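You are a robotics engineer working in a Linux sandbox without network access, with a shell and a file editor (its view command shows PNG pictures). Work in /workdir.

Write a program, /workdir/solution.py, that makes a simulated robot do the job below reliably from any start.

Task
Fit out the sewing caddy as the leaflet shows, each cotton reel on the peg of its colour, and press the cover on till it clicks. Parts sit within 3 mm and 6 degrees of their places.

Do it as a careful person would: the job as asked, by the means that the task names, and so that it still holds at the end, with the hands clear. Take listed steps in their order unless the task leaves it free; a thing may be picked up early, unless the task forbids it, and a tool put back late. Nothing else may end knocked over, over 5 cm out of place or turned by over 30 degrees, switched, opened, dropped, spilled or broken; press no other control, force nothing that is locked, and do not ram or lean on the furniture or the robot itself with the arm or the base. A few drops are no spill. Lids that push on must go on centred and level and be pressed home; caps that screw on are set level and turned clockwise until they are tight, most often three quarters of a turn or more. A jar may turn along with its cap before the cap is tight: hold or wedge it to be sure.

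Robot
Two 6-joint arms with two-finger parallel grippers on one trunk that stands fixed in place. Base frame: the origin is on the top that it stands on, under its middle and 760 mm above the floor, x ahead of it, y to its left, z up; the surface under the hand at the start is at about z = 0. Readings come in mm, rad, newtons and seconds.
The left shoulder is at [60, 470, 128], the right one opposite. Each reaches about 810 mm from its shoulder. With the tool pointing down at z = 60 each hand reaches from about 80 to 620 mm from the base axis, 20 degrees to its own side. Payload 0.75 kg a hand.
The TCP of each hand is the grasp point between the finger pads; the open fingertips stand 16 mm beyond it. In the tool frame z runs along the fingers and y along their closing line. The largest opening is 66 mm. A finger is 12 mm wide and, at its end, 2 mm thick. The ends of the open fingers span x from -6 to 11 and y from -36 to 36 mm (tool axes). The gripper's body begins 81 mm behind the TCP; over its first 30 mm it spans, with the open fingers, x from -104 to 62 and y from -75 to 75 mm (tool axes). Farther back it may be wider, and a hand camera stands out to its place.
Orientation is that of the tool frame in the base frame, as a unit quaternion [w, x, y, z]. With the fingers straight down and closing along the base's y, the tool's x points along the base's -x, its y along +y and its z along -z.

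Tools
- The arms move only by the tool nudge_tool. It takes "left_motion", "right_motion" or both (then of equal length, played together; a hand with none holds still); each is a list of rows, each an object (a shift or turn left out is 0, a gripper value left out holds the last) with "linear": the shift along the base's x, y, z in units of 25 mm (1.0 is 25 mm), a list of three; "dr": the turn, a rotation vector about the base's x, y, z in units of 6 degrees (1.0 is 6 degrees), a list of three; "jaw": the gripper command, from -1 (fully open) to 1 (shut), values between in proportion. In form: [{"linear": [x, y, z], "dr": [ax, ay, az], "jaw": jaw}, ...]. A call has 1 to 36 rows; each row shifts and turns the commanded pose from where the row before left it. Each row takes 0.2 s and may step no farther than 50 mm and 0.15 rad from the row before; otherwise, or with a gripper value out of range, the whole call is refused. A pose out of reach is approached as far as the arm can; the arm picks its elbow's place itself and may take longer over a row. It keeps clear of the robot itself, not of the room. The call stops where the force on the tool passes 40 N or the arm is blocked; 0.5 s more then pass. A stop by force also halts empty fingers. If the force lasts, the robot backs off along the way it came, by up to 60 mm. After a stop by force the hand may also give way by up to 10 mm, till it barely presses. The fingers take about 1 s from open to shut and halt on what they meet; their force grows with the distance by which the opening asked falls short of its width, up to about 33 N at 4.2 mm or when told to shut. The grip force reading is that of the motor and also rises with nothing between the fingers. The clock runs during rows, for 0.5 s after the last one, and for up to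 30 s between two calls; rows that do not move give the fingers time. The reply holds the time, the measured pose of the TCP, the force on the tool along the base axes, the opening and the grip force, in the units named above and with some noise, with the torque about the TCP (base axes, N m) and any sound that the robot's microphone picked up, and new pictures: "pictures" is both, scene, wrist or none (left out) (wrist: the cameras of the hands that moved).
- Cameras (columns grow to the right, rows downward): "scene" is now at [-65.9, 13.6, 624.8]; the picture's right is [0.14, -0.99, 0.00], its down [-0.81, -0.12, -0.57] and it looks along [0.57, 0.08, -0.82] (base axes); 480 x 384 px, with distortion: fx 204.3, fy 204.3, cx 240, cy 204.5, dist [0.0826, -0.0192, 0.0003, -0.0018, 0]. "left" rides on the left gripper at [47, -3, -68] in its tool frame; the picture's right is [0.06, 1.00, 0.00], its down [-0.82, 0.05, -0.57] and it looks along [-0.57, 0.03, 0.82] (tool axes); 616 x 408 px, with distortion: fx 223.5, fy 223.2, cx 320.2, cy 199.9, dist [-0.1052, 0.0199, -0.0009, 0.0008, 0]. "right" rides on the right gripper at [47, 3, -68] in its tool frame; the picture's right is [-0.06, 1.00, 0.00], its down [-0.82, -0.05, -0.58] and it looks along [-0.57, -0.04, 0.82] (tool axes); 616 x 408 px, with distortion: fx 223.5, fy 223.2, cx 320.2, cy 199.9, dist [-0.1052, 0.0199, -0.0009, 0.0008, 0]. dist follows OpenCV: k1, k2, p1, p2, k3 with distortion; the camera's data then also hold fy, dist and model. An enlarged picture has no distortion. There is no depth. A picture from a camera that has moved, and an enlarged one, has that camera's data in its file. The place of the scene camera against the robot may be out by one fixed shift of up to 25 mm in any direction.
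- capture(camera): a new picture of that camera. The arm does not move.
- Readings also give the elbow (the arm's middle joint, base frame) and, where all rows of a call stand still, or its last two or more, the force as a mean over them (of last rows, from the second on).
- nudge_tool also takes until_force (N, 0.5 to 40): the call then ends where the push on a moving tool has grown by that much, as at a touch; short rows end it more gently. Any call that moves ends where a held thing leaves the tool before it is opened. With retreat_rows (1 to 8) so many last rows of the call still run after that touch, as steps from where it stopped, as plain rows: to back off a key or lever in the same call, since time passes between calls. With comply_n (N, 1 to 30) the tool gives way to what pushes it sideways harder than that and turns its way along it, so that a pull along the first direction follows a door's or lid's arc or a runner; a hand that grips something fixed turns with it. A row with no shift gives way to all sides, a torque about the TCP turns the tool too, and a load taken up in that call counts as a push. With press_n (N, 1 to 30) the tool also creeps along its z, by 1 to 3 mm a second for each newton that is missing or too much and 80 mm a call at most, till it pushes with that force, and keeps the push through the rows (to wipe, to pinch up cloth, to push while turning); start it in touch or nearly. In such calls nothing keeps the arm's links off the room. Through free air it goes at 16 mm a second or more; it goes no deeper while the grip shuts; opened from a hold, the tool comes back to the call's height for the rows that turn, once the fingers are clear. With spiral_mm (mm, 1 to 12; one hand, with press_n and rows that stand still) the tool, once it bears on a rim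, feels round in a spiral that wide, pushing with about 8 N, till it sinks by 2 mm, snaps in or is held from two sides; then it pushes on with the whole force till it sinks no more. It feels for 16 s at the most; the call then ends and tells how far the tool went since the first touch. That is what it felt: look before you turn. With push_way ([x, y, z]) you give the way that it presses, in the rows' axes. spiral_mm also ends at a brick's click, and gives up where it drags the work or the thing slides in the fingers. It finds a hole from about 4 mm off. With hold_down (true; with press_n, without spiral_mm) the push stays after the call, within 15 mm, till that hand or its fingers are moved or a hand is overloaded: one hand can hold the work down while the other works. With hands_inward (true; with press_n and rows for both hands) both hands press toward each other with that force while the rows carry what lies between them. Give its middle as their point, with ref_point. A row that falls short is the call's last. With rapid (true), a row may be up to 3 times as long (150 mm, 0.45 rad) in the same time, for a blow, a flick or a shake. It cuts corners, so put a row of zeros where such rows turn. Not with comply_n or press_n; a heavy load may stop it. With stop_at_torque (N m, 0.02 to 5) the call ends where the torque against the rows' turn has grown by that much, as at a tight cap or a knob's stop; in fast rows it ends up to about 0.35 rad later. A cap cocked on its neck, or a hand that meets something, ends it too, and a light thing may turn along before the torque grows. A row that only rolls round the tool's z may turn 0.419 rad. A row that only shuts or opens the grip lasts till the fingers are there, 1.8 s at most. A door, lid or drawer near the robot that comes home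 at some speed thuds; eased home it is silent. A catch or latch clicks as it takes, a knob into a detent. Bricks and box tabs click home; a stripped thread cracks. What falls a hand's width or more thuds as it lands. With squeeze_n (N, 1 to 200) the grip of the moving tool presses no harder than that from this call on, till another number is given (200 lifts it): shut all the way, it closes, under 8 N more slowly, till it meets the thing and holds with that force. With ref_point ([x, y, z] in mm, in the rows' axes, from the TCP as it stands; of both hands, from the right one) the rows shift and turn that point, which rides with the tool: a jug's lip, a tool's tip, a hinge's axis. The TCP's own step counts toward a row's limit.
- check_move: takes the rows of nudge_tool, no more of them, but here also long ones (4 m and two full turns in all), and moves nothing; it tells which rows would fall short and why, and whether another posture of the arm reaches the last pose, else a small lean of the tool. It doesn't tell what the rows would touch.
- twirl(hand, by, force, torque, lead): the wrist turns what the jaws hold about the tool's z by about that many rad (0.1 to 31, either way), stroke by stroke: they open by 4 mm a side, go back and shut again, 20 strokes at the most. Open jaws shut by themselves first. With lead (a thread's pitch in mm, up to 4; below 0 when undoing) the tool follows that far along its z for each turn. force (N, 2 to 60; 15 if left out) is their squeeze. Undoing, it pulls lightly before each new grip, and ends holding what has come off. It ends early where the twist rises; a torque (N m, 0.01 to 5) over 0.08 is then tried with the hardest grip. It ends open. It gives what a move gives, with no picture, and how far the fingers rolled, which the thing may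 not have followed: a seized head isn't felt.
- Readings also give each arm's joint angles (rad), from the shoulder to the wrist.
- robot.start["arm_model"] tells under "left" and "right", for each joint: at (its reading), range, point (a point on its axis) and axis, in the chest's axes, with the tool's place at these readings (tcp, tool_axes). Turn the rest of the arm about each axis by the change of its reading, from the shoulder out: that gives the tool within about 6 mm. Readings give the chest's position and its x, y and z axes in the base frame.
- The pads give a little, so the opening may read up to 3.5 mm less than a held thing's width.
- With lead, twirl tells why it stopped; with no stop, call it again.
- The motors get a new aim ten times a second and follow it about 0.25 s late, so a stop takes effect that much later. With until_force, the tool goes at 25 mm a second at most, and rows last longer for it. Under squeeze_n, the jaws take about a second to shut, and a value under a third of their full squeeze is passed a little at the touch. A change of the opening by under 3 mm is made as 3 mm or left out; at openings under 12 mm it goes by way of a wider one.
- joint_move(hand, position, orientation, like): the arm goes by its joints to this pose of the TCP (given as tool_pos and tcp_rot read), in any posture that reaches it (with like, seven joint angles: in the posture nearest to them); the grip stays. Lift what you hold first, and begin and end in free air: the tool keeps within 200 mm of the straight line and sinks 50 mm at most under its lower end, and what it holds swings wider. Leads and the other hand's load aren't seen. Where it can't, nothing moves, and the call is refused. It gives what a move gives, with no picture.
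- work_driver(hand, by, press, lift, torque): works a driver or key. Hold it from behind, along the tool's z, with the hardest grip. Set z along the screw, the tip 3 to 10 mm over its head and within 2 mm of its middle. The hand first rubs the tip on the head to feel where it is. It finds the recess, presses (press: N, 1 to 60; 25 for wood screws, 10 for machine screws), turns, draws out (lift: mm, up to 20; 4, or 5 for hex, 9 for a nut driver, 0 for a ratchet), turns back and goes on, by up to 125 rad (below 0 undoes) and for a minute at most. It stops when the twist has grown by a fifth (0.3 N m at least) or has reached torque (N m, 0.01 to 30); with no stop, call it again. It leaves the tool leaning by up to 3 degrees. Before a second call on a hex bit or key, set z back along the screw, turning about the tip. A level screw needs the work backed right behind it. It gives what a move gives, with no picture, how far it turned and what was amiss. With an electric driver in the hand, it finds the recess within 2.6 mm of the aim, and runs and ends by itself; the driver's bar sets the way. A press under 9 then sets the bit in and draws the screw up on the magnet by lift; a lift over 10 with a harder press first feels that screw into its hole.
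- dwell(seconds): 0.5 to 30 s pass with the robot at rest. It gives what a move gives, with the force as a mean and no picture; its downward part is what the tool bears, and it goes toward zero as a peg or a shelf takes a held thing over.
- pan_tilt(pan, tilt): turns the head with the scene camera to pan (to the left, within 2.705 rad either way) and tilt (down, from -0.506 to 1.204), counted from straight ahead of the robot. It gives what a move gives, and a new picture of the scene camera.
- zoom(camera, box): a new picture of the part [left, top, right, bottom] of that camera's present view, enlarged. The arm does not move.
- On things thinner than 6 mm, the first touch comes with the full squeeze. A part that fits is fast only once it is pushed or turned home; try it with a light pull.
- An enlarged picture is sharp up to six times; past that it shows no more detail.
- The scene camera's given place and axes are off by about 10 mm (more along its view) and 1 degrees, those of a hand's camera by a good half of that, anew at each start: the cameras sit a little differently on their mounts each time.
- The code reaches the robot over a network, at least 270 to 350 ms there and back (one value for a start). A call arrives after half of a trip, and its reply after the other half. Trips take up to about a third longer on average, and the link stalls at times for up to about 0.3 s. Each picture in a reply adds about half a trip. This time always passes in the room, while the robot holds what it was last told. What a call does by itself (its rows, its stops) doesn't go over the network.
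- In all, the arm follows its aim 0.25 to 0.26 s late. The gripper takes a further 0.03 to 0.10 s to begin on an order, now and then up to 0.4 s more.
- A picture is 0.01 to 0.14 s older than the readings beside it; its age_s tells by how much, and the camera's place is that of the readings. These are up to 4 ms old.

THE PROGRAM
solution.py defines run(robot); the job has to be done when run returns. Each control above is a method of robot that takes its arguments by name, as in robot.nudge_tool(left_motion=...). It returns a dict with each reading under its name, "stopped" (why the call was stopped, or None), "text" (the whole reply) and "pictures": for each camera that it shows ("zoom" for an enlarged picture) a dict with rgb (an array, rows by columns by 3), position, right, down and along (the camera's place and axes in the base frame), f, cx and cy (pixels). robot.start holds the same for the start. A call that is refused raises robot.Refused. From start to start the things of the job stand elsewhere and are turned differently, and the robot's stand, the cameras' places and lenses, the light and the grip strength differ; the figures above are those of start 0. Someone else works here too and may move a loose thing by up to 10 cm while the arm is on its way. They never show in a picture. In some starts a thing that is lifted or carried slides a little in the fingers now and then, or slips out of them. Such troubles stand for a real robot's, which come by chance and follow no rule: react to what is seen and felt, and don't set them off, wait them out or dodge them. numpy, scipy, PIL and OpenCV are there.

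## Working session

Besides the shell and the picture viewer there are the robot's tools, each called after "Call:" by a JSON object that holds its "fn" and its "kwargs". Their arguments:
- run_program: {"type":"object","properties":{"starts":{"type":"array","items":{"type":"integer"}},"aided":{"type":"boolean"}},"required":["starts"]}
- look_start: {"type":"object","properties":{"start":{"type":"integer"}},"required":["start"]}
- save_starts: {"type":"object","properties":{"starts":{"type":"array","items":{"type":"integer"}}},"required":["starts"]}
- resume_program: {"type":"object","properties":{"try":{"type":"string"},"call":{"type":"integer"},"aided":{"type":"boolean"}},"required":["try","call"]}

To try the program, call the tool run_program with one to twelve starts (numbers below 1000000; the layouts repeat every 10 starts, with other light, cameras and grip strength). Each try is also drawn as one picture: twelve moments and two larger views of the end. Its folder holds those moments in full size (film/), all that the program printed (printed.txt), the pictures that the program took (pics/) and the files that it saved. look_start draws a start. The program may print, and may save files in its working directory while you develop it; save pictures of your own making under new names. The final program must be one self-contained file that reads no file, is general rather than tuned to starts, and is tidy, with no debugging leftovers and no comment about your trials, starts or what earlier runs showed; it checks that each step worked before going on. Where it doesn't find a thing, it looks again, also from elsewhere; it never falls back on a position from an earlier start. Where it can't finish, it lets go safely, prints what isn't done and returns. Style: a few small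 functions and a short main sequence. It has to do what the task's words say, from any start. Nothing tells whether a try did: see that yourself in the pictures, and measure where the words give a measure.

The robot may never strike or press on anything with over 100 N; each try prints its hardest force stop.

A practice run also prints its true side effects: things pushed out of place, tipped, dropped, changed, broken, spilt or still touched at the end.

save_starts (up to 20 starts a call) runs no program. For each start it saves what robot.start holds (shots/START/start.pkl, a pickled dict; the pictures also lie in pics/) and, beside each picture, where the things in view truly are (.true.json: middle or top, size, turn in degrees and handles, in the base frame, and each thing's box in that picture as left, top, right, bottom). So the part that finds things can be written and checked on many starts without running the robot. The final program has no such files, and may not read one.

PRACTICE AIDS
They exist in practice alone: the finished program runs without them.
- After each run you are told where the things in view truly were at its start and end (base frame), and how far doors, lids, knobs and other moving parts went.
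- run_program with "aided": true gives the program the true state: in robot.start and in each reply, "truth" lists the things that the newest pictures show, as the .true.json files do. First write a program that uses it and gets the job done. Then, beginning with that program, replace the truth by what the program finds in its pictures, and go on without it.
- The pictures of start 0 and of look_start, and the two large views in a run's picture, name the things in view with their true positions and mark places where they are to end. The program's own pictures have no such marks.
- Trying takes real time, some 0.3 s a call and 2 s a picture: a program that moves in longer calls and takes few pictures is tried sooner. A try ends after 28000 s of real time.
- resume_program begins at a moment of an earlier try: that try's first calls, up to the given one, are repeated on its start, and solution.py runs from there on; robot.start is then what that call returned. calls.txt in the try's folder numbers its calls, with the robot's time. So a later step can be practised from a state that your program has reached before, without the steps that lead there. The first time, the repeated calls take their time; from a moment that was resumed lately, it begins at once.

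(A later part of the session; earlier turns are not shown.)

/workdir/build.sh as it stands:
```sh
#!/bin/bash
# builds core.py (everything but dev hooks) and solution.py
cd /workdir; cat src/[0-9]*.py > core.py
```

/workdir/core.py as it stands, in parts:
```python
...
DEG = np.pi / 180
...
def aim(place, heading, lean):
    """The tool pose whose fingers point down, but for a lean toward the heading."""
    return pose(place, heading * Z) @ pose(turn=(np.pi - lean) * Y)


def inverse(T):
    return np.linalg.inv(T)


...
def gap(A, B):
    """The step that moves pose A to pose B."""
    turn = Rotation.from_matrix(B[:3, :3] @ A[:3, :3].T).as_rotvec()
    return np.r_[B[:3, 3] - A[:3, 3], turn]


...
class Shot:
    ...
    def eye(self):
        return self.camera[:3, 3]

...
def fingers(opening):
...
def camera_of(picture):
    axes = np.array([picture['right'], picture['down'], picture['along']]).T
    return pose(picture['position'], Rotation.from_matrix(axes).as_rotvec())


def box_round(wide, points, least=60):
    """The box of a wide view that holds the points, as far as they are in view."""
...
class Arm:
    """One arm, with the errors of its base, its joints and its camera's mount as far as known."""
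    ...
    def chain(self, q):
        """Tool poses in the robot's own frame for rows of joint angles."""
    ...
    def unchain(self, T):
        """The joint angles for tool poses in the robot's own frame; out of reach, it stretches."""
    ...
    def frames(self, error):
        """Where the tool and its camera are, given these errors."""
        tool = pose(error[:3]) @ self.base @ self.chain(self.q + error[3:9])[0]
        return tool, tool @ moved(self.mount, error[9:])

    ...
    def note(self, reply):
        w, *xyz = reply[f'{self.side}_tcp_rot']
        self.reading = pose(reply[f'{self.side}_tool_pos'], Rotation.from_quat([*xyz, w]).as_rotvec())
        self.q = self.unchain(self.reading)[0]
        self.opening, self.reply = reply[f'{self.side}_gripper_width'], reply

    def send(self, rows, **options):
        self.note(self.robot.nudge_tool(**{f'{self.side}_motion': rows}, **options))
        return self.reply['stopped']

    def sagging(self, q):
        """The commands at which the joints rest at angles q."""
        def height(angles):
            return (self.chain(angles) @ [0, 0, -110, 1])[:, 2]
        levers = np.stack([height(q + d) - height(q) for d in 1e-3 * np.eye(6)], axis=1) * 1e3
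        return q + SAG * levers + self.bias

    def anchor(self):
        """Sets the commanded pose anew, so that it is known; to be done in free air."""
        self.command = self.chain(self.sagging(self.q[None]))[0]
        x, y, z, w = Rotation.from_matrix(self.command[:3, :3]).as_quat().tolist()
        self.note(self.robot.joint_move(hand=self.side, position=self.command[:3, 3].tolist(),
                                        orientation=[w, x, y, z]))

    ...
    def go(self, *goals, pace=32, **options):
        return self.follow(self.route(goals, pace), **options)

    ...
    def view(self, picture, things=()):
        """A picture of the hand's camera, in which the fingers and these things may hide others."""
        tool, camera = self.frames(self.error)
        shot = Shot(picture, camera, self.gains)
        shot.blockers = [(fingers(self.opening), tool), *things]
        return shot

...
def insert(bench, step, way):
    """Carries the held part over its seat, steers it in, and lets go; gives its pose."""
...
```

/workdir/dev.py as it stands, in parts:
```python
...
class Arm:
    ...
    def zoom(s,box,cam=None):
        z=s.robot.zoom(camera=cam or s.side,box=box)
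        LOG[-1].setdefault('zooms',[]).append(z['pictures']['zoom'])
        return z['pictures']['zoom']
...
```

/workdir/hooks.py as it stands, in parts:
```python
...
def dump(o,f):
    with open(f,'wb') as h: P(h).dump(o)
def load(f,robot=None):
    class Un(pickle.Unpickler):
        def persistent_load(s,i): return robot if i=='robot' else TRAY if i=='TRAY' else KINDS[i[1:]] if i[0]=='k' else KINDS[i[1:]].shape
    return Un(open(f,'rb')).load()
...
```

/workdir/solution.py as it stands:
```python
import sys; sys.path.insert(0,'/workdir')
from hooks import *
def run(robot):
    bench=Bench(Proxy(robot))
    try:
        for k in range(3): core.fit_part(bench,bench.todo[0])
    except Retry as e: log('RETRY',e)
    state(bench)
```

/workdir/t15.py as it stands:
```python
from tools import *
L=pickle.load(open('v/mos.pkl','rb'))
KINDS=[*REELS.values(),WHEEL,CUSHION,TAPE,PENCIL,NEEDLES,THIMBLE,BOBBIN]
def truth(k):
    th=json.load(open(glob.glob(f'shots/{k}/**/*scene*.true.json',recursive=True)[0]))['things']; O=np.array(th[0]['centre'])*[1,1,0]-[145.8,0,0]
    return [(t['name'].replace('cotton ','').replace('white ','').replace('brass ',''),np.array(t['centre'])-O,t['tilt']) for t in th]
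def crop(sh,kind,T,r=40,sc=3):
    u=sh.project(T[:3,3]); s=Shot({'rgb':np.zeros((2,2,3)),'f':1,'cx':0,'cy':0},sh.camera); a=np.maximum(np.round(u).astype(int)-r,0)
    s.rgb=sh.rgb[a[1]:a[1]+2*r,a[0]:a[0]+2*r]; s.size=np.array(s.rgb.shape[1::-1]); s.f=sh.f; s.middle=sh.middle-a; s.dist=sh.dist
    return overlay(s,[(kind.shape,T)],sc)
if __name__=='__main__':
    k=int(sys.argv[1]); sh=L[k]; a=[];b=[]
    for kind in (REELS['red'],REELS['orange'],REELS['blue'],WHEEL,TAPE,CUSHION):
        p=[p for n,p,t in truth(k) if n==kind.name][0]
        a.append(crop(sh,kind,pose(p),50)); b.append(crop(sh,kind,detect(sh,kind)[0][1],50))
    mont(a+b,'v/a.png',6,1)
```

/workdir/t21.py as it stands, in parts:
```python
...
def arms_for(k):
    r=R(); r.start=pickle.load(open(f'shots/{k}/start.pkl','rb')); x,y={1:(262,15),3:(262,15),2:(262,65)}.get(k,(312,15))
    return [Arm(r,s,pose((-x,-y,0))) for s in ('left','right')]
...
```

Call:
{"fn": "run_program", "kwargs": {"starts": [0]}}

```text
start 0: the program crashed; ended at 17 s after 8 calls; force stops 0; side effects: none; picture: runs/014_start0/film.png
truly, at the start (base frame, mm): reel rack middle [458.0, 15.0, 35.0], turned -90.0 degrees; red cotton reel middle [442.0, 192.0, 29.0], turned -90.0 degrees; orange cotton reel middle [507.0, 223.0, 29.0], turned 43.0 degrees; yellow cotton reel middle [375.0, 192.0, 29.0], turned -90.0 degrees; green cotton reel middle [481.0, 375.0, 12.0], turned -177.0 degrees; blue cotton reel middle [103.0, 253.0, 20.0], turned 7.0 degrees; purple cotton reel middle [442.0, 252.0, 29.0], turned -90.0 degrees; long divider middle [510.0, 15.0, 27.0], turned -90.0 degrees; short divider middle [540.0, 90.0, 27.0], turned -90.0 degrees; short divider middle [540.0, -60.0, 27.0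], turned -90.0 degrees; needle wheel middle [391.0, 382.0, 9.0], turned -170.0 degrees; tape measure middle [245.0, 192.0, 18.0], turned -90.0 degrees; pin cushion middle [366.0, 247.0, 25.0], turned 162.0 degrees; brass thimble middle [245.0, 252.0, 20.0], turned -90.0 degrees; white bobbin middle [235.0, 412.0, 6.0], turned -21.0 degrees; white bobbin middle [306.0, 228.0, 15.0], turned 15.0 degrees
truly, at the end (base frame, mm): reel rack middle [458.0, 15.0, 35.0], turned -90.0 degrees; red cotton reel middle [442.0, 192.0, 29.0], turned -90.0 degrees; orange cotton reel middle [507.0, 223.0, 29.0], turned 43.0 degrees; yellow cotton reel middle [375.0, 192.0, 29.0], turned -90.0 degrees; green cotton reel middle [481.0, 375.0, 12.0], turned -177.0 degrees; blue cotton reel middle [103.0, 253.0, 20.0], turned 7.0 degrees; purple cotton reel middle [442.0, 252.0, 29.0], turned -90.0 degrees; long divider middle [510.0, 15.0, 27.0], turned -90.0 degrees; short divider middle [540.0, 90.0, 27.0], turned -90.0 degrees; short divider middle [540.0, -60.0, 27.0], turned -90.0 degrees; needle wheel middle [391.0, 382.0, 9.0], turned -170.0 degrees; tape measure middle [245.0, 192.0, 18.0], turned -90.0 degrees; pin cushion middle [366.0, 247.0, 25.0], turned 162.0 degrees; brass thimble middle [245.0, 252.0, 20.0], turned -90.0 degrees; white bobbin middle [235.0, 412.0, 6.0], turned -21.0 degrees; white bobbin middle [306.0, 228.0, 15.0], turned 15.0 degrees
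[2]    move 10 by [  3.2 273.5  17.5] miss [-3.   0.4  1.9  0.1 -0.3 -0.1] F [-0.5 -0.6  1.2]
[4]    move 6 by [-75.8 -79.4  95.7] miss [ 1.2  3.1  4.5 -0.2 -0.3  0.3] F [-0.7  0.1  1.1]
[7]    move 17 by [   3.5 -474.7 -112.9] miss [ 0.6 -2.9  1.6 -0.1 -0.2 -0.1] F [ 1.  -3.2  0.7]
Traceback (most recent call last):
  File "solution.py", line 4, in run
    bench=Bench(Proxy(robot))
  File "/workdir/core.py", line 1126, in __init__
    self.arms, self.head = get_ready(robot)
                           ~~~~~~~~~^^^^^^^
  File "/workdir/core.py", line 1004, in get_ready
    calibrate(arm)
    ~~~~~~~~~^^^^^
  File "/workdir/core.py", line 982, in calibrate
    shot = arm.look(points=around(arm.tool, 20, 55, 20))
  File "/workdir/core.py", line 902, in look
    self.note(self.robot.zoom(camera=self.side, box=box_round(self.view(self.lens), points, 80)))
    ~~~~~~~~~^^^^^^^^^^^^^^^^^^^^^^^^^^^^^^^^^^^^^^^^^^^^^^^^^^^^^^^^^^^^^^^^^^^^^^^^^^^^^^^^^^^^
  File "/workdir/core.py", line 792, in note
    w, *xyz = reply[f'{self.side}_tcp_rot']
              ~~~~~^^^^^^^^^^^^^^^^^^^^^^^^
KeyError: 'left_tcp_rot'
```

```bash
cd /workdir; cat runs/014_start0/pics/008_zoom.json; python - <<'E'
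import pickle
s=pickle.load(open('shots/0/start.pkl','rb')); print(s['left_tcp_rot'],s['left_tool_pos'],{k:v for k,v in s['pictures']['left'].items() if k!='rgb'})
E
grep -l capture runs/*/calls.txt | head -3; grep -n "capture\|zoom" runs/012_start3/solution.py old*.py | head
```

```text
[-0.006, 0.002, 1.0, 0.005] [314.8, 276.0, 280.5] {'position': array([268.4, 272.2, 349.3]), 'right': array([-0.0578,  0.9983,  0.0122]), 'down': array([0.8238, 0.0407, 0.5654]), 'along': array([ 0.5639,  0.0427, -0.8247]), 'f': 223.5, 'cx': 320.2, 'cy': 199.9, 'fy': 223.2, 'dist': array([-0.1052,  0.0199, -0.0009,  0.0008,  0.    ]), 'model': 'radial', 'age_s': 0.085}
runs/010_start0/calls.txt
runs/011_start14/calls.txt
runs/011_start3/calls.txtcat: runs/014_start0/pics/008_zoom.json: No such file or directory
```

```bash
cd /workdir; cat > ed.py <<'E'
def sub(f,a,b,n=1):
    import glob
    if not f.endswith('.py'): f=glob.glob(f'/workdir/src/{f}*.py')[0]
    s=open(f).read(); assert a in s,(f,a); open(f,'w').write(s.replace(a,b) if n==0 else s.replace(a,b,n))
E
python - <<'E'
from ed import sub
sub('40','''            self.note(self.robot.capture(camera=self.side))
        else:
            self.note(self.robot.zoom(camera=self.side, box=box_round(self.view(self.lens), points, 80)))
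        return self.view(self.reply['pictures'][self.side if points is None else 'zoom'], things)
''','''            picture = self.robot.capture(camera=self.side)['pictures'][self.side]
        else:
            box = box_round(self.view(self.lens), points, 80)
            picture = self.robot.zoom(camera=self.side, box=box)['pictures']['zoom']
        self.q = self.unchain(camera_of(picture) @ inverse(self.mount))[0]
        return self.view(picture, things)
''')
sub('70','''    wide = arm.view(arm.reply['pictures'][arm.side])
''','''    wide.camera, wide.blockers = arm.frames(arm.error)[1], [(fingers(arm.opening), arm.tool)]
''')
E
./build.sh
```

```text
(no output)
```

Call:
{"fn": "run_program", "kwargs": {"starts": [0]}}

```text
start 0: the program ran to its end; ended at 274 s after 167 calls; force stops 0; side effects: none; picture: runs/015_start0/film.png
truly, at the start (base frame, mm): reel rack middle [458.0, 15.0, 35.0], turned -90.0 degrees; red cotton reel middle [442.0, 192.0, 29.0], turned -90.0 degrees; orange cotton reel middle [507.0, 223.0, 29.0], turned 43.0 degrees; yellow cotton reel middle [375.0, 192.0, 29.0], turned -90.0 degrees; green cotton reel middle [481.0, 375.0, 12.0], turned -177.0 degrees; blue cotton reel middle [103.0, 253.0, 20.0], turned 7.0 degrees; purple cotton reel middle [442.0, 252.0, 29.0], turned -90.0 degrees; long divider middle [510.0, 15.0, 27.0], turned -90.0 degrees; short divider middle [540.0, 90.0, 27.0], turned -90.0 degrees; short divider middle [540.0, -60.0, 27.0], turned -90.0 degrees; needle wheel middle [391.0, 382.0, 9.0], turned -170.0 degrees; tape measure middle [245.0, 192.0, 18.0], turned -90.0 degrees; pin cushion middle [366.0, 247.0, 25.0], turned 162.0 degrees; brass thimble middle [245.0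, 252.0, 20.0], turned -90.0 degrees; white bobbin middle [235.0, 412.0, 6.0], turned -21.0 degrees; white bobbin middle [306.0, 228.0, 15.0], turned 15.0 degrees
truly, at the end (base frame, mm): reel rack middle [371.0, 16.0, 31.0], turned -90.0 degrees; red cotton reel middle [375.0, 116.0, 41.0], turned -104.0 degrees; orange cotton reel middle [375.0, 76.0, 41.0], turned 27.0 degrees; yellow cotton reel middle [375.0, 192.0, 29.0], turned -90.0 degrees; green cotton reel middle [481.0, 375.0, 12.0], turned -177.0 degrees; blue cotton reel middle [103.0, 253.0, 20.0], turned 7.0 degrees; purple cotton reel middle [442.0, 252.0, 29.0], turned -90.0 degrees; long divider middle [510.0, 15.0, 27.0], turned -90.0 degrees; short divider middle [540.0, 90.0, 27.0], turned -90.0 degrees; short divider middle [540.0, -60.0, 27.0], turned -90.0 degrees; needle wheel middle [391.0, 382.0, 9.0], turned -170.0 degrees; tape measure middle [245.0, 192.0, 18.0], turned -90.0 degrees; pin cushion middle [366.0, 247.0, 25.0], turned 162.0 degrees; brass thimble middle [245.0, 252.0, 20.0], turned -90.0 degrees; white bobbin middle [235.0, 412.0, 6.0], turned -21.0 degrees; white bobbin middle [306.0, 228.0, 15.0], turned 15.0 degrees
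0.1 -0.2  0.3] F [ 4.  -1.7  1.5]
[138]    move 2 by [ -3.    1.  -22.3] miss [ 0.  -0.3 -0.7 -0.2 -0.2  0.2] F [ 2.4 -1.2  0.3]
[140]   grip 0.0 -> 23.8 F33 moved [-1.1  0.3 -0.2]
[141]    move 5 by [ 0.  -0.  78.8] miss [-1.8  1.  -2.4  0.1  0.2  0.4] F [-1.3  0.9 -2.3]
[142]    move 7 by [-128.8 -149.7    2.3] miss [-2.9 -2.  -1.1  0.2  0.7 -0.1] F [-0.8 -0.2 -1.2]
[143]   calib True [-0.3  0.1  0.   0.   0.  -0. ]
[144]   refine orange reel [-0.5  0.6  1.9  0.2  0.5  0.1] share 0.65 n 298 at [ 61.1  57.9 105.7] axis [ 0.8 -0.6]
[145]    move 2 by [  3.1   1.8 -30.2] miss [ 1.1 -0.2  1.  -0.  -0.2  0.1] F [-2.6  3.6 -1.9]
[146]   calib True [-0.1 -0.1  0.1  0.  -0.  -0. ]
[147]   refine orange reel [ 0.   0.  -0.   0.1  0.  -0.3] share 0.67 n 309 at [65.6 59.5 76.6] axis [-0.5 -0.1]
[148]    move 1 by [-1.3  0.2 -3.1] miss [-0.6 -0.2  0.  -0.2  0.1 -0. ] F [-2.7  4.2 -1.1]
[149]    move 1 by [0.6 0.3 0. ] miss [-0.4 -0.5  0.4 -0.1  0.2  0. ] F [-0.9  1.  -1.4]
[150]    move 1 by [ 0.4  0.5 -0. ] miss [ 1.7  0.4  0.3  0.1 -0.4 -0.2] F [ 1.9 -1.8  0.4]
[151]    move 1 by [-1.7 -0.4 -0.2] miss [ 0.7  0.5  0.1  0.1 -0.2  0. ] F [ 1.7 -2.2 -0.8]
[152]    move 1 by [-0.7 -0.5  0. ] miss [-0.7 -0.7 -0.3 -0.3  0.2  0.1] F [ 2.2 -2.9 -1.5]
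[153]    move 1 by [ 0.8  0.8 -0.1] miss [-1.  -0.3 -0.7 -0.1  0.2  0. ] F [ 4.  -4.3  0.6]
[154]   calib True [ 0.   0.  -0.2  0.  -0.  -0. ]
[155]   refine orange reel [-0.   0.   0.  -0.  -0.1  0.3] share 0.68 n 311 at [63.6 59.3 73.2] axis [-0.1  0.3]
[156]    move 1 by [ 0.7  0.4 -0. ] miss [-0.8 -0.3 -0.4 -0.2  0.1  0. ] F [ 3.5 -5.  -0.5]
[157]    move 1 by [0.8 0.3 0. ] miss [-0.3  1.3 -0.2  0.4  0.1 -0. ] F [ 2.6 -3.  -0.2]
[158]    move 1 by [ 0.3 -1.3  0.3] miss [-0.1  1.6 -0.3  0.4  0.1 -0.1] F [ 3.4 -4.1  0.1]
[159]    move 1 by [ 0.1 -1.6  0.4] miss [ 0.1  1.  -0.8  0.2 -0.2  0.1] F [ 0.7 -2.9 -1.3]
[160]    move 1 by [-0.2 -0.9  0.2] miss [-1.  -0.5  0.2 -0.   0.4  0. ] F [ 3.6 -4.6 -0.4]
[161]    move 1 by [1.1 0.5 0. ] miss [ 1.3 -0.1  0.1 -0.2 -0.5 -0.1] F [ 3.9 -3.4 -0.8]
[162]    move 2 by [-1.2 -0.  -8.3] miss [-1.1  1.4  3.  -0.   0.1  0.1] F [-1.1  2.2 -1. ]
[163]    move 4 by [  1.1  -1.4 -29.1] miss [-1.4  1.3  1.9 -0.   0.1  0.1] F [-0.1  0.7 -1.3]
[165]   grip 30.0 -> 29.7 F0 moved [-1.2  0.3  0.1]
[166]    move 3 by [ 0.   0.  39.1] miss [-1.5  0.5 -1.2  0.2  0.3 -0.3] F [ 0.2 -0.9 -1.4]
[167]   refine orange reel [-0.7  1.  -0.9  0.1  0.4  0. ] share 0.81 n 181 at [63.6 60.7 40. ] axis [ 0.  -0.1]
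```

```bash
cd /workdir; grep -v "calib True" runs/015_start0/printed.txt | sed -n 14,92p | cut -c1-150
```

```text
[30]    move 2 by [ 3.7 -1.1 -1.1] miss [ 0.2 -1.1 -2.   0.2  0.4 -0. ] F [-0.2 -1.3  0.2]
[60] == step 0 reel rack t=0
[60]   plan l0.6 0/30>-0/30 at [146.2   0.3  36. ] tilt 0
[61]    move 2 by [-0.2  1.1  2. ] miss [ 0.4 -1.3  1.1 -0.1 -0.1 -0.3] F [-0.2 -0.2 -0.1]
[62]    move 21 by [ 127.4 -533.8 -199.2] miss [-1.8 -0.8  4.8 -0.3 -0.2 -0.5] F [-3.2  4.  -0.1]
[63]   refine reel rack [-0.1  2.3 -1.2  0.3 -0.3  0.1] share 0.92 n 408 at [146.1   2.6  34.8] axis [-0.5 -0.3]
[63]   plan l0.6 0/31>-0/30 at [146.1   2.6  34.8] tilt 1
[64]    move 2 by [ 27.1   3.2 -29.8] miss [ 2.   4.   3.2  0.1 -0.1  0.5] F [-5.3  7.9  0.1]
[65]    move 2 by [ -2.   -4.  -23.2] miss [ 0.9 -1.6 -1.8 -0.3 -0.2 -0.2] F [ 4.6 -5.8  0.4]
[66]    move 2 by [-0.9  1.6  1.8] miss [-1.   0.6 -3.   0.2  0.4 -0.1] F [ 0.7  0.8 -0.4]
[67]    move 1 by [ 1.  -0.6  3. ] miss [ 0.   0.2 -2.1  0.3  0.  -0.2] F [ 4.4 -6.7 -0.2]
[68]    move 2 by [-0.  -0.2  2.1] miss [ 0.3 -0.1 -0.9  0.   0.1 -0. ] F [-0.8  0.8 -0.8]
[69]    move 1 by [-0.3  0.1 -0.2] miss [ 0.4  0.3  0.3  0.  -0.1  0.1] F [ 0.6  0.5 -0.5]
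[70]    move 1 by [-0.4 -0.3 -0.2] miss [-0.1  0.2  1.4  0.   0.1  0.2] F [-3.8  7.1 -0.3]
[72]   grip 0.0 -> 44.8 F33 moved [ 0.8 -1.   0.3]
[73]    move 5 by [ 0.   0.  67.7] miss [ 0.7 -2.2 -5.   0.1 -0.  -0.3] F [ 5.4 -7.6  0.7]
[74]    move 3 by [-87.9   0.6   4.4] miss [-1.4 -1.7 -4.8  0.5  0.1 -0.4] F [ 3.8 -6.4 -1.4]
[76]   refine reel rack [-0.5 -0.1 -1.   0.   0.2  0.1] share 0.92 n 776 at [57.6 -2.7 97.1] axis [ 0.4 -0.2]
[77]    move 4 by [  2.    2.7 -51.2] miss [-0.1  4.3 -0.2  0.4  0.4  0.1] F [-2.2  5.1 -1.8]
[79]   refine reel rack [ 0.   0.1 -0.1 -0.   0.  -0. ] share 0.93 n 780 at [59.8  4.6 45.7] axis [ 0.3 -0.3]
[80]    move 1 by [-0.2 -4.6 -1.9] miss [ 1.9  1.5  1.  -0.  -0.  -0.2] F [ 0.   0.5 -0.7]
[81]    move 1 by [-1.7 -1.3 -0.9] miss [ 1.7  1.3  0.9  0.4 -0.5 -0. ] F [ 0.1  0.9 -0.1]
[82]    move 1 by [-1.7 -1.3 -0.9] miss [ 0.5  0.1  0.5 -0.1 -0.1  0.1] F [ 0.5 -1.1 -0.6]
[83]    move 1 by [-0.5 -0.  -0.3] miss [-1.7  0.1 -0.9 -0.1  0.4  0.2] F [-1.4  3.3 -0.9]
[84]    move 1 by [ 1.7 -0.1  0.9] miss [-0.6 -0.8 -0.3 -0.   0.4 -0.2] F [-0.5  0.1 -1.4]
[85]    move 1 by [0.7 0.7 0.4] miss [-0.1  0.  -0.  -0.   0.1  0.2] F [-2.4  3.8 -1.7]
[87]   refine reel rack [-0. -0. -0.  0.  0.  0.] share 0.91 n 768 at [59.8  0.2 44.7] axis [0.6 0.4]
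[88]    move 2 by [ 0.  -0.1 -1.8] miss [ 1.7 -0.3  2.3 -0.1 -0.4 -0.2] F [-2.1  2.6 -2. ]
[89]    move 2 by [-1.6  0.2 -2.3] miss [ 0.1 -1.  -0.1  0.1  0.  -0.3] F [-0.7  0.5 -1. ]
[90]    move 1 by [-0.1  0.8 -0.1] miss [ 0.9  0.1  0.4  0.1 -0.4 -0. ] F [-0.3  1.  -2.1]
[91]    move 1 by [-0.9 -0.2 -0.5] miss [-0.   1.5  0.5  0.4  0.1  0.1] F [-2.3  5.2 -0.9]
[92]    move 1 by [ 0.1 -1.4  0. ] miss [ 0.2 -0.4 -0.2 -0.1 -0.1 -0.2] F [-1.8  3.1 -0.7]
[93]    move 1 by [-0.2  0.4 -0.1] miss [ 0.1 -0.2  0.1 -0.   0.   0. ] F [ 0.2  1.2 -0.9]
[94]    move 2 by [-0.   0.1 -8.1] miss [-0.3 -0.7  1.9 -0.4  0.1  0. ] F [-1.   3.  -0.9]
[95]    move 2 by [-0.1  0.9 -9.1] miss [ 0.2 -0.7  3.  -0.  -0.1 -0.3] F [-0.1  0.6  2.1]
[97]   grip 51.0 -> 50.8 F0 moved [ 0.2 -0.4 -0. ]
[98]    move 3 by [ 0.  0. 48.] miss [ 0.5 -2.  -3.1 -0.3 -0.   0.1] F [ 3.5 -7.5 -0.9]
[99]   refine reel rack [ 0.3 -0.3  0.6  0.1 -0.3 -0.3] share 0.96 n 433 at [59.9 -0.3 30.6] axis [-0.3 -0.1]
[99] == step 1 red reel t=0
[99]   plan l0.0 -30/15>-45/15 at [133.1 178.3  27.2] tilt 0
[100]    move 2 by [-0.4  1.3 -1.1] miss [ 0.2 -0.1  1.9 -0.2 -0.4  0.1] F [1.5 0.  0.7]
[101]    move 7 by [ 56.1 187.7   2.5] miss [-1.4 -0.2 -1.   0.1  0.4  0.2] F [-3.8  2.3 -2.4]
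[102]   refine red reel [-0.2  0.2  0.5 -0.1 -0.1 -0. ] share 0.93 n 218 at [130.1 176.9  26.6] axis [-0.2  0.1]
[102]   plan l0.0 -30/15>-45/15 at [130.1 176.9  26.6] tilt 0
[103]    move 2 by [ 10.   -7.5 -30.3] miss [ 1.3 -1.   3.2 -0.2 -0.2  0.1] F [-0.5  1.1  0. ]
[104]    move 2 by [ -1.3   1.  -23.2] miss [ 0.8 -1.6  1.4 -0.1 -0.1 -0. ] F [-2.9  2.1 -1. ]
[105]    move 1 by [-0.8  1.6 -0.4] miss [ 0.6 -1.4  0.5 -0.4 -0.1 -0. ] F [-1.4  1.8 -1.6]
[106]    move 1 by [-0.6  1.4 -0.3] miss [ 1.5  1.   0.3  0.1 -0.4 -0. ] F [ 0.   0.2 -1. ]
[107]    move 1 by [-1.5 -1.  -0.2] miss [-0.2 -0.4  0.  -0.2  0.2  0.2] F [ 1.6 -2.3 -1. ]
[108]    move 1 by [ 0.2  0.4 -0. ] miss [-0.2 -0.3  0.  -0.1  0.1 -0. ] F [ 0.8 -2.1 -1. ]
[109]    move 1 by [0.2 0.3 0. ] miss [-0.6  0.   0.   0.   0.1  0. ] F [-2.   1.7 -0.8]
[110]    move 1 by [ 0.6 -0.   0.1] miss [ 0.2  0.8  0.4  0.2 -0.1 -0.2] F [-0.4  1.5  0.4]
[112]   grip 0.0 -> 23.8 F33 moved [-0.  -0.7  0.1]
[113]    move 5 by [ 0.  -0.  76.7] miss [ 0.8 -0.1 -0.6 -0.1 -0.1  0.1] F [ 4.2 -3.9  0.4]
[114]    move 4 by [-66.8 -77.2   0.6] miss [-2.8 -0.7  0.7  0.3  0.1 -0.1] F [-3.2  4.1 -1.8]
[116]   refine red reel [-1.1  1.  -0.9  0.1  0.1 -0.5] share 0.73 n 342 at [ 61.3  99.4 105.4] axis [-0.2 -0.5]
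[117]    move 2 by [  3.2   0.3 -29.8] miss [ 1.2 -2.7  0.5 -0.2 -0.2  0.2] F [ 1.9 -2.2 -0.2]
[119]   refine red reel [-0.   0.   0.   0.  -0.  -0.1] share 0.73 n 331 at [66.  97.  76.3] axis [-0.5  0.1]
[120]    move 1 by [-1.5  2.7 -2.7] miss [-0.2 -2.2  0.9 -0.2  0.2  0.2] F [-2.2  0.7 -0.9]
[121]    move 1 by [ 0.2  2.1 -0.3] miss [ 0.5 -1.2  0.4 -0.3 -0.3 -0.2] F [-0.1  0.3 -0.9]
[122]    move 1 by [-0.5  1.2 -0.3] miss [-0.2 -0.3 -0.8 -0.2  0.1  0. ] F [ 3.6 -4.2  0.3]
[123]    move 1 by [ 0.2  0.3 -0. ] miss [ 0.1  0.8 -0.   0.3 -0.1 -0.1] F [ 3.3 -3.3 -0.7]
[124]    move 1 by [-0.1 -0.8  0.1] miss [-0.7  0.3 -0.1  0.   0.2  0.1] F [ 1.4 -1.9 -1. ]
[125]    move 1 by [ 0.7 -0.3  0.2] miss [-0.3  0.   0.  -0.1  0.1 -0.2] F [ 2.6 -2.1  0.9]
[127]   refine red reel [ 0.  -0.1 -0.  -0.1 -0.  -0.1] share 0.71 n 320 at [64.6 99.6 73.6] axis [-0.4 -0.2]
[128]    move 2 by [ 0.  -0.2 -9.1] miss [ 0.2  0.3  0.6 -0.1 -0.2 -0.1] F [ 2.  -2.3  1. ]
[129]    move 4 by [ -0.4  -0.  -26.7] miss [-0.6  0.7  1.8  0.1 -0.2 -0. ] F [ 0.9 -0.9  1.5]
[131]   grip 30.0 -> 29.7 F0 moved [-0.1  0.2 -0. ]
[132]    move 3 by [ 0.   0.  36.4] miss [ 0.3  0.5  0.1  0.2 -0.2 -0.3] F [ 0.3 -0.3 -0.5]
[133]   refine red reel [-0.   0.3 -1.2 -0.1  0.4  0. ] share 0.79 n 172 at [ 64.5 100.   39.7] axis [0.1 0. ]
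[133] == step 2 orange reel t=0
[133]   plan l0.0 -30/15>-60/15 at [198.2 209.6  28.1] tilt 0
[134]    move 2 by [-0.2  0.1 -1.9] miss [ 1.7 -1.  -1.6  0.1  0.2 -0.1] F [ 2.  -1.3  0.6]
[135]    move 6 by [120.7 116.6   0. ] miss [-0.6  0.8 -0.   0.2  0.1  0.3] F [-1.3  1.  -0.5]
[136]   refine orange reel [-0.4  0.4  0.9  0.   0.  -0. ] share 0.88 n 204 at [194.8 208.4  27. ] axis [-0.  0.]
[136]   plan l0.0 -45/15>-60/15 at [194.8 208.4  27. ] tilt 0
[137]    move 4 by [  8.4  -8.5 -30.4] miss [ 3.  -1.   2.3 -0.1 -0.2  0.3] F [ 4.  -1.7  1.5]
[138]    move 2 by [ -3.    1.  -22.3] miss [ 0.  -0.3 -0.7 -0.2 -0.2  0.2] F [ 2.4 -1.2  0.3]
[140]   grip 0.0 -> 23.8 F33 moved [-1.1  0.3 -0.2]
```

View /workdir/runs/015_start0/film.png

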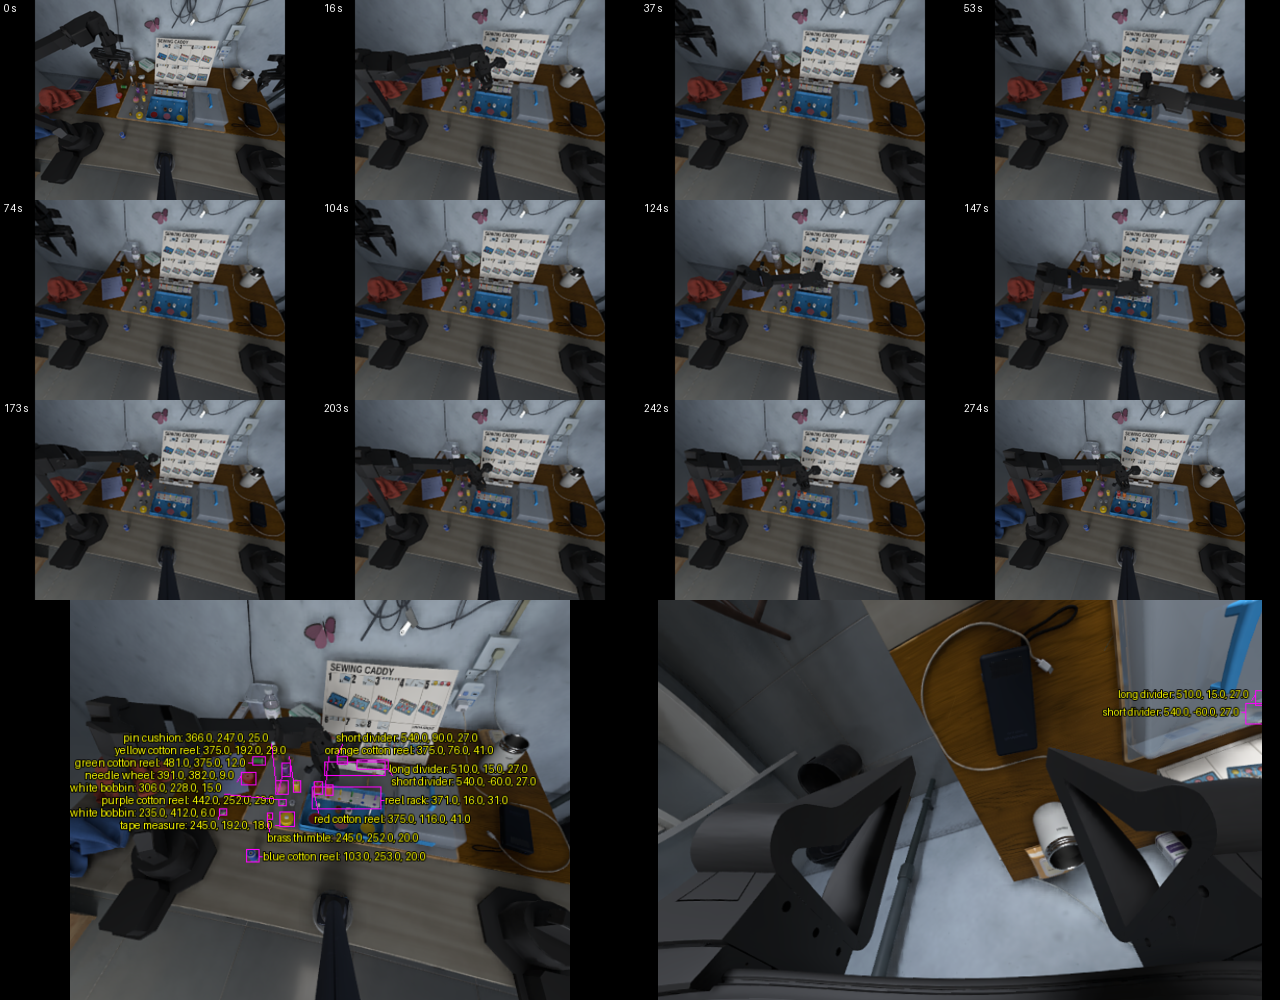

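```bash
cd /workdir; cat > t23.py <<'E'
from hooks import *
import sys
M=load(sys.argv[1]+'/moves.pkl'); prev=None
from t21 import arms_for
arm=arms_for(0)[0]
np.set_printoptions(formatter={'float':lambda x:'%5.1f'%x})
for m in M:
    if m['side']!='left': continue
    sag=arm.sagging(m['q'][None])[0]-m['q']
    if prev is not None and int(sys.argv[2])<=m['n']<=int(sys.argv[3]):
        print('%3d'%m['n'],'dcmd',np.clip((m['cmd']-prev['cmd'])*1e3,-99,99),'dq',np.clip((m['q']-prev['q'])*1e3,-99,99),'lag',(m['cmd']-m['q']-sag)*1e3)
    prev=m
E
python t23.py runs/015_start0 103 166
```

```text
103 dcmd [  2.0  75.1  -1.1  -3.1 -83.0  11.0] dq [  0.4  71.4  -7.4  -2.0 -78.6   1.1] lag [ -0.1  -0.5   6.9   1.4  -7.4   2.0]
104 dcmd [  0.0  31.5  29.2  -2.1 -61.9   3.1] dq [  1.9  34.0  27.6  -2.4 -59.1   3.5] lag [ -1.9  -3.0   8.1   1.8 -10.3   1.6]
105 dcmd [  1.9   0.6  -4.4  -5.2   8.7   3.8] dq [ -0.6   0.1  -1.0   1.3   2.7  -1.4] lag [  0.6  -2.5   4.7  -4.7  -4.3   6.7]
106 dcmd [ -0.6   0.1  -0.7  -4.5   6.5  -1.6] dq [ -0.9  -1.0   1.6 -13.3   1.3   5.2] lag [  0.9  -1.4   2.4   4.1   1.0  -0.1]
107 dcmd [ -0.9  -0.7   1.1  12.8   2.8  -8.9] dq [ -0.6   0.6  -1.4  16.5   4.6  -6.2] lag [  0.6  -2.7   4.9   0.3  -0.9  -2.8]
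108 dcmd [ -0.6   0.4  -1.0  -4.4  -0.0   7.4] dq [ -0.2  -0.2   0.3   0.1  -0.1  -0.2] lag [  0.2  -2.1   3.7  -4.1  -0.8   4.8]
109 dcmd [ -0.2  -0.1   0.2  -2.7  -0.1  -0.5] dq [  0.5  -0.2  -0.2  -1.7   3.0   1.6] lag [ -0.5  -2.0   4.0  -5.1  -3.9   2.8]
110 dcmd [  0.5  -0.2  -0.1  -2.5  -3.0   1.6] dq [ -0.5  -1.4   0.8  -6.2  -1.8  -1.1] lag [  0.5  -0.8   3.1  -1.3  -5.1   5.5]
113 dcmd [  0.0 -97.0 -99.0   9.9  99.0 -17.7] dq [ -0.2 -94.2 -99.0   8.2  99.0  -7.2] lag [  0.8  -3.6   4.0   0.3  -1.1  -5.0]
114 dcmd [ 99.0   3.5  -5.2  13.1  -1.5 -61.6] dq [ 99.0   0.7  -5.9   8.6   7.2 -57.3] lag [ -7.2  -0.8   4.6   4.8  -9.8  -9.3]
117 dcmd [  0.4  33.3  54.1   0.6 -97.4  17.4] dq [ -4.4  39.5  46.1  -0.6 -99.0  11.7] lag [ -2.4  -6.8  12.4   6.1  -7.9  -3.5]
120 dcmd [ -0.0   0.7   6.9   0.8  -4.6  -3.6] dq [ -0.6   0.4   4.6   5.3  -0.4  -0.5] lag [ -1.8  -6.6  14.7   1.6 -12.2  -6.6]
121 dcmd [  1.8   2.2  -5.7  -9.9   7.8  12.8] dq [  0.7  -1.1   1.8  -8.4  -1.7   0.3] lag [ -0.7  -3.2   7.1   0.2  -2.7   5.8]
122 dcmd [  0.7  -0.8   1.3  -2.2   6.1  -3.3] dq [ -1.0  -0.2   3.5   2.4   0.5  -1.4] lag [  1.0  -3.8   4.9  -4.5   2.9   4.0]
123 dcmd [ -1.0  -0.1   2.4  -2.3   0.3  -0.5] dq [  1.3   0.0  -0.3  -8.9   3.7   3.0] lag [ -1.3  -4.0   7.7   2.2  -0.5   0.5]
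124 dcmd [  1.3   0.0  -0.2   4.7  -3.4  -4.7] dq [  0.1  -0.2   0.3   5.1   0.1   0.2] lag [ -0.1  -3.8   7.2   1.7  -4.0  -4.5]
125 dcmd [  0.1  -0.1   0.2  -3.2  -3.0   7.8] dq [ -1.0  -0.4   0.5   1.9  -2.8  -4.6] lag [  1.0  -3.5   6.9  -3.4  -4.2   7.9]
128 dcmd [ -1.6  19.8  -0.5   1.4  -5.9  -8.3] dq [ -0.6  17.2   2.0  -1.9  -9.1  -0.8] lag [  0.0  -0.8   4.3  -0.1  -1.0   0.5]
129 dcmd [ -0.8  27.2  56.6  -0.3 -98.1   9.3] dq [  1.0  23.9  56.8  -3.8 -93.5  10.4] lag [ -1.8   2.4   3.9   3.4  -5.6  -0.5]
132 dcmd [  1.5 -54.5 -55.7  -2.1  99.0  -9.6] dq [ -0.2 -48.5 -58.7  -0.3  99.0 -11.0] lag [ -0.1  -3.6   7.3   1.6  -4.3   0.9]
135 dcmd [-99.0  76.0 -99.0  44.8  44.3 -99.0] dq [-99.0  75.8 -99.0  40.4  47.0 -99.0] lag [ -0.6  -2.6   5.8   5.7  -7.0 -10.9]
137 dcmd [-23.5  78.0 -17.6  97.9 -48.8 -99.0] dq [-24.8  84.0 -34.4  96.2 -41.0 -99.0] lag [  0.8  -8.0  22.4   6.8 -14.9  -8.7]
138 dcmd [ -0.0  25.7  32.3   5.5 -61.2  -7.2] dq [  0.8  20.8  49.4   7.5 -71.7 -11.6] lag [ -0.1  -3.3   5.0   4.9  -4.5  -4.3]
141 dcmd [ -0.3 -89.7 -99.0 -16.0  99.0  33.8] dq [  0.3 -91.7 -99.0 -17.3  99.0  34.2] lag [ -0.7  -1.3  -2.9   6.1   2.8  -4.7]
142 dcmd [ 99.0 -20.0  28.7 -45.4 -12.1  99.0] dq [ 99.0 -11.0  11.0 -39.1   1.8  99.0] lag [ -4.6 -10.5  14.8   0.0 -11.1   0.3]
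145 dcmd [  1.2  25.6  69.6  -7.4 -99.0 -10.4] dq [ -3.6  20.4  72.9 -10.8 -99.0  -3.7] lag [  0.2  -5.3  11.3   3.5 -11.0  -6.4]
148 dcmd [  0.1   1.3   6.4   4.1  -8.5  10.7] dq [ -0.2  -0.3  11.4   7.8 -11.4  -1.1] lag [  0.5  -3.8   6.3  -0.2  -8.1   5.3]
149 dcmd [ -0.5  -1.2   2.1  -4.7  -0.7  -1.2] dq [ -0.1   0.5  -2.1  -0.1   1.7   0.1] lag [  0.1  -5.4  10.6  -4.9 -10.5   4.1]
150 dcmd [ -0.1   0.3  -1.5  -3.4   1.1   0.1] dq [ -0.4   0.1  -0.7 -10.6  -2.3  -0.1] lag [  0.4  -5.2   9.8   2.4  -7.1   4.3]
151 dcmd [ -0.4   0.1  -0.5   9.7   4.1 -10.0] dq [  0.0  -0.2  -0.1   3.5   3.7  -0.4] lag [ -0.0  -4.9   9.4   8.5  -6.7  -5.3]
152 dcmd [  0.0  -0.2  -0.1   4.8   0.0   0.7] dq [ -0.4  -0.6   2.6  12.0  -3.5  -2.7] lag [  0.4  -4.4   6.8   1.2  -3.2  -1.9]
153 dcmd [ -0.4  -0.4   1.8  -7.3   0.4   7.0] dq [  0.8  -0.4   3.2  -2.4  -2.3   1.7] lag [ -0.8  -4.5   5.4  -3.6  -0.5   3.4]
156 dcmd [ -0.6   0.7  -0.2  -1.8   1.0  -2.2] dq [ -1.0  -1.1   2.6   2.0  -4.0  -2.2] lag [ -0.3  -2.8   2.5  -7.4   4.4   3.4]
157 dcmd [  0.3  -1.4   3.5  -4.5  -1.5   1.1] dq [  0.0  -0.1  -0.4  -8.3   5.0   2.4] lag [ -0.0  -4.1   6.4  -3.6  -2.1   2.1]
158 dcmd [  0.0  -0.1  -0.2   4.9  -5.7  -6.7] dq [ -0.9  -0.2   0.3   0.5   0.2  -2.9] lag [  0.9  -3.9   5.9   0.8  -8.0  -1.7]
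159 dcmd [ -0.9  -0.1   0.2   5.6  -6.2  -3.5] dq [  0.6  -1.5   5.0  -0.2 -10.0   1.9] lag [ -0.6  -2.6   1.1   6.5  -4.1  -7.1]
160 dcmd [  0.6  -1.0   3.5   4.3  -2.9   2.5] dq [  0.1   1.3  -3.2  10.4   3.1  -2.9] lag [ -0.1  -4.9   7.8   0.4 -10.1  -1.8]
161 dcmd [  0.1   0.9  -2.3  -7.6  -1.7   6.9] dq [ -0.2  -1.7   3.8 -10.8 -11.5   1.6] lag [  0.2  -2.3   1.8   3.6  -0.2   3.5]
162 dcmd [ -0.2  15.3   2.7   6.5  -0.5  -8.5] dq [ -0.7   8.2   2.6   6.9   6.5  -0.3] lag [  0.7   4.8   1.8   3.2  -7.2  -4.6]
163 dcmd [  1.1  33.8  39.4  -1.2 -72.9  -5.7] dq [  1.9  34.2  42.5  -0.5 -77.2  -6.4] lag [ -0.2   4.4  -1.6   2.6  -2.9  -3.9]
166 dcmd [  0.6 -55.9 -57.5   0.1  99.0  15.7] dq [  0.6 -46.6 -62.1   2.8  99.0   1.8] lag [ -0.2  -4.8   3.4  -0.2  -4.0  10.0]
```

```bash
cd /workdir; cat runs/012_start3/solution.py | head -50; cat t11.py | head -40; grep -n "" runs/012_start3/printed.txt | head -30 | cut -c1-200
```

```text
import sys; sys.path.insert(0,'/workdir')
from hooks import *
def run(robot):
    arms = [Arm(robot, side, np.eye(4)) for side in ('left', 'right')]
    for arm in arms:
        arm.anchor()
        park(arm)
    head, tray = find_tray(robot)
    head.camera = inverse(tray) @ head.camera
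    pts=np.array([(x,y,z) for x in np.linspace(*WORK_AREA[:,0],5) for y in np.linspace(*WORK_AREA[:,1],5) for z in (0,60)])
    m=mosaic(robot,head,pts)
    print(m.size)
    cv2.imwrite('mosaic.png',m.rgb[...,::-1].astype(np.uint8))
    pickle.dump((head,m),open('m.pkl','wb'))
from tools import *
import warnings; warnings.simplefilter('ignore')
np.set_printoptions(precision=1,suppress=True,linewidth=190,formatter={'float':lambda x:'%5.1f'%x})
class R: pass
st,_=pickle.load(open('runs/008_start0/log.pkl','rb')); r=R(); r.start=st; a=Arm(r,'left',np.eye(4))
for run in sys.argv[1:]:
  M=pickle.load(open(run+'/log.pkl','rb'))['moves']
  for h in ('left','right'):
    D=[m for m in M if m['side']==h and not m['stop']]; A=[];b=[];J_=[];I=[]
    for i,m in enumerate(D):
        path=m['path']; lead=list(itertools.accumulate(np.diff(path,axis=0),initial=np.zeros(6),func=lambda l,s:np.clip(l+s/.001,-1,1)))[-1]
        q=path[-1:]; lev=(a.sagging(q)-q)[0]/np.maximum(SAG,1e-9); T=a.chain(q)[0]
        J=np.array([gap(T,a.chain(q+d)[0]) for d in 1e-4*np.eye(6)]).T*1e4; B=np.eye(6); B[3:,3:]=T[:3,:3]; B[:3,:3]*=1e3; Mx=np.linalg.solve(J,B)
        for j in range(6):
            if abs(q[0,j]-path[0,j])>.005 and abs(lead[j])>.9:
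                row=np.zeros(18); row[:6]=Mx[j]; row[6+j]=lev[j]/1e3; row[12+j]=lead[j]; A.append(row); b.append((q[0,j]-m['q'][j])*1e3); J_.append(j); I.append(i)
    A,b,J_,I=map(np.array,(A,b,J_,I)); w=np.ones(len(b))
    for it in range(8):
        c=np.linalg.solve(A.T@(A*w[:,None])+1e-3*np.eye(18),A.T@(w*b)); res=b-A@c; w=1/(1+(res/3)**2)
    print(run,h,'cmd off',c[:6],'sag',c[6:12]+SAG*1e6,'fric',c[12:18]+FRICTION*1e3,'\n    res',np.array([res[J_==j].std() for j in range(6)]))
    if h=='left':
      for j in (1,2): print('   j',j,' '.join('%d:%.0f'%(i,x) for i,x in zip(I[J_==j],res[J_==j])))
1:tray 0.9269882659713168 711 [280.44  20.57  -4.03  -0.01   0.01   0.02]
2:[1900 1152]
```

```bash
cd /workdir; cat > solution.py <<'E'
import sys; sys.path.insert(0,'/workdir')
from hooks import *
def run(robot):
    arm=Arm(robot,'left',np.eye(4)); arm.anchor()
    arm.go(aim((375,100,140),-50*DEG,15*DEG)); rng=np.random.default_rng(0); L=[]
    qc=arm.unchain(arm.command)[0]
    def rec(tag): L.append((tag,qc.copy(),arm.q,np.array(arm.reply['left_joint angles']),arm.reply['clock']))
    def step(d,tag,rest=2):
        nonlocal qc
        qc=qc+np.array(d)*1e-3; T=arm.chain(qc)[0]; s=gap(arm.command,T); arm.command=T
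        arm.send([{'linear':(s[:3]/25).tolist(),'dr':(s[3:]/6/DEG).tolist()}]+[{}]*rest); rec(tag)
    for k in range(4): arm.note(robot.dwell(seconds=1)); rec('dwell')
    for k in range(6): step([0]*6,'zero')
    for j in (3,4):
        for s in [2]*8+[-2]*10+[8,-8,8,-8]: step(np.eye(6)[j]*s,'j%d'%j)
    for k in range(4): arm.note(robot.dwell(seconds=1)); rec('dwell')
    for j in (0,1,2):
        for s in [3]*7+[-3]*10: step(np.eye(6)[j]*s,'j%d'%j)
    for k in range(4): arm.note(robot.dwell(seconds=2)); rec('dwell')
    pickle.dump(L,open('L.pkl','wb'))
E
rm verbose
```

```text
(no output)
```

Call:
{"fn": "run_program", "kwargs": {"starts": [0]}}

```text
start 0: the program ran to its end; ended at 185 s after 115 calls; force stops 0; side effects: none; picture: runs/016_start0/film.png
truly, at the start (base frame, mm): reel rack middle [458.0, 15.0, 35.0], turned -90.0 degrees; red cotton reel middle [442.0, 192.0, 29.0], turned -90.0 degrees; orange cotton reel middle [507.0, 223.0, 29.0], turned 43.0 degrees; yellow cotton reel middle [375.0, 192.0, 29.0], turned -90.0 degrees; green cotton reel middle [481.0, 375.0, 12.0], turned -177.0 degrees; blue cotton reel middle [103.0, 253.0, 20.0], turned 7.0 degrees; purple cotton reel middle [442.0, 252.0, 29.0], turned -90.0 degrees; long divider middle [510.0, 15.0, 27.0], turned -90.0 degrees; short divider middle [540.0, 90.0, 27.0], turned -90.0 degrees; short divider middle [540.0, -60.0, 27.0], turned -90.0 degrees; needle wheel middle [391.0, 382.0, 9.0], turned -170.0 degrees; tape measure middle [245.0, 192.0, 18.0], turned -90.0 degrees; pin cushion middle [366.0, 247.0, 25.0], turned 162.0 degrees; brass thimble middle [245.0, 252.0, 20.0], turned -90.0 degrees; white bobbin middle [235.0, 412.0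, 6.0], turned -21.0 degrees; white bobbin middle [306.0, 228.0, 15.0], turned 15.0 degrees
truly, at the end (base frame, mm): reel rack middle [458.0, 15.0, 35.0], turned -90.0 degrees; red cotton reel middle [442.0, 192.0, 29.0], turned -90.0 degrees; orange cotton reel middle [507.0, 223.0, 29.0], turned 43.0 degrees; yellow cotton reel middle [375.0, 192.0, 29.0], turned -90.0 degrees; green cotton reel middle [481.0, 375.0, 12.0], turned -177.0 degrees; blue cotton reel middle [103.0, 253.0, 20.0], turned 7.0 degrees; purple cotton reel middle [442.0, 252.0, 29.0], turned -90.0 degrees; long divider middle [510.0, 15.0, 27.0], turned -90.0 degrees; short divider middle [540.0, 90.0, 27.0], turned -90.0 degrees; short divider middle [540.0, -60.0, 27.0], turned -90.0 degrees; needle wheel middle [391.0, 382.0, 9.0], turned -170.0 degrees; tape measure middle [245.0, 192.0, 18.0], turned -90.0 degrees; pin cushion middle [366.0, 247.0, 25.0], turned 162.0 degrees; brass thimble middle [245.0, 252.0, 20.0], turned -90.0 degrees; white bobbin middle [235.0, 412.0, 6.0], turned -21.0 degrees; white bobbin middle [306.0, 228.0, 15.0], turned 15.0 degrees
```

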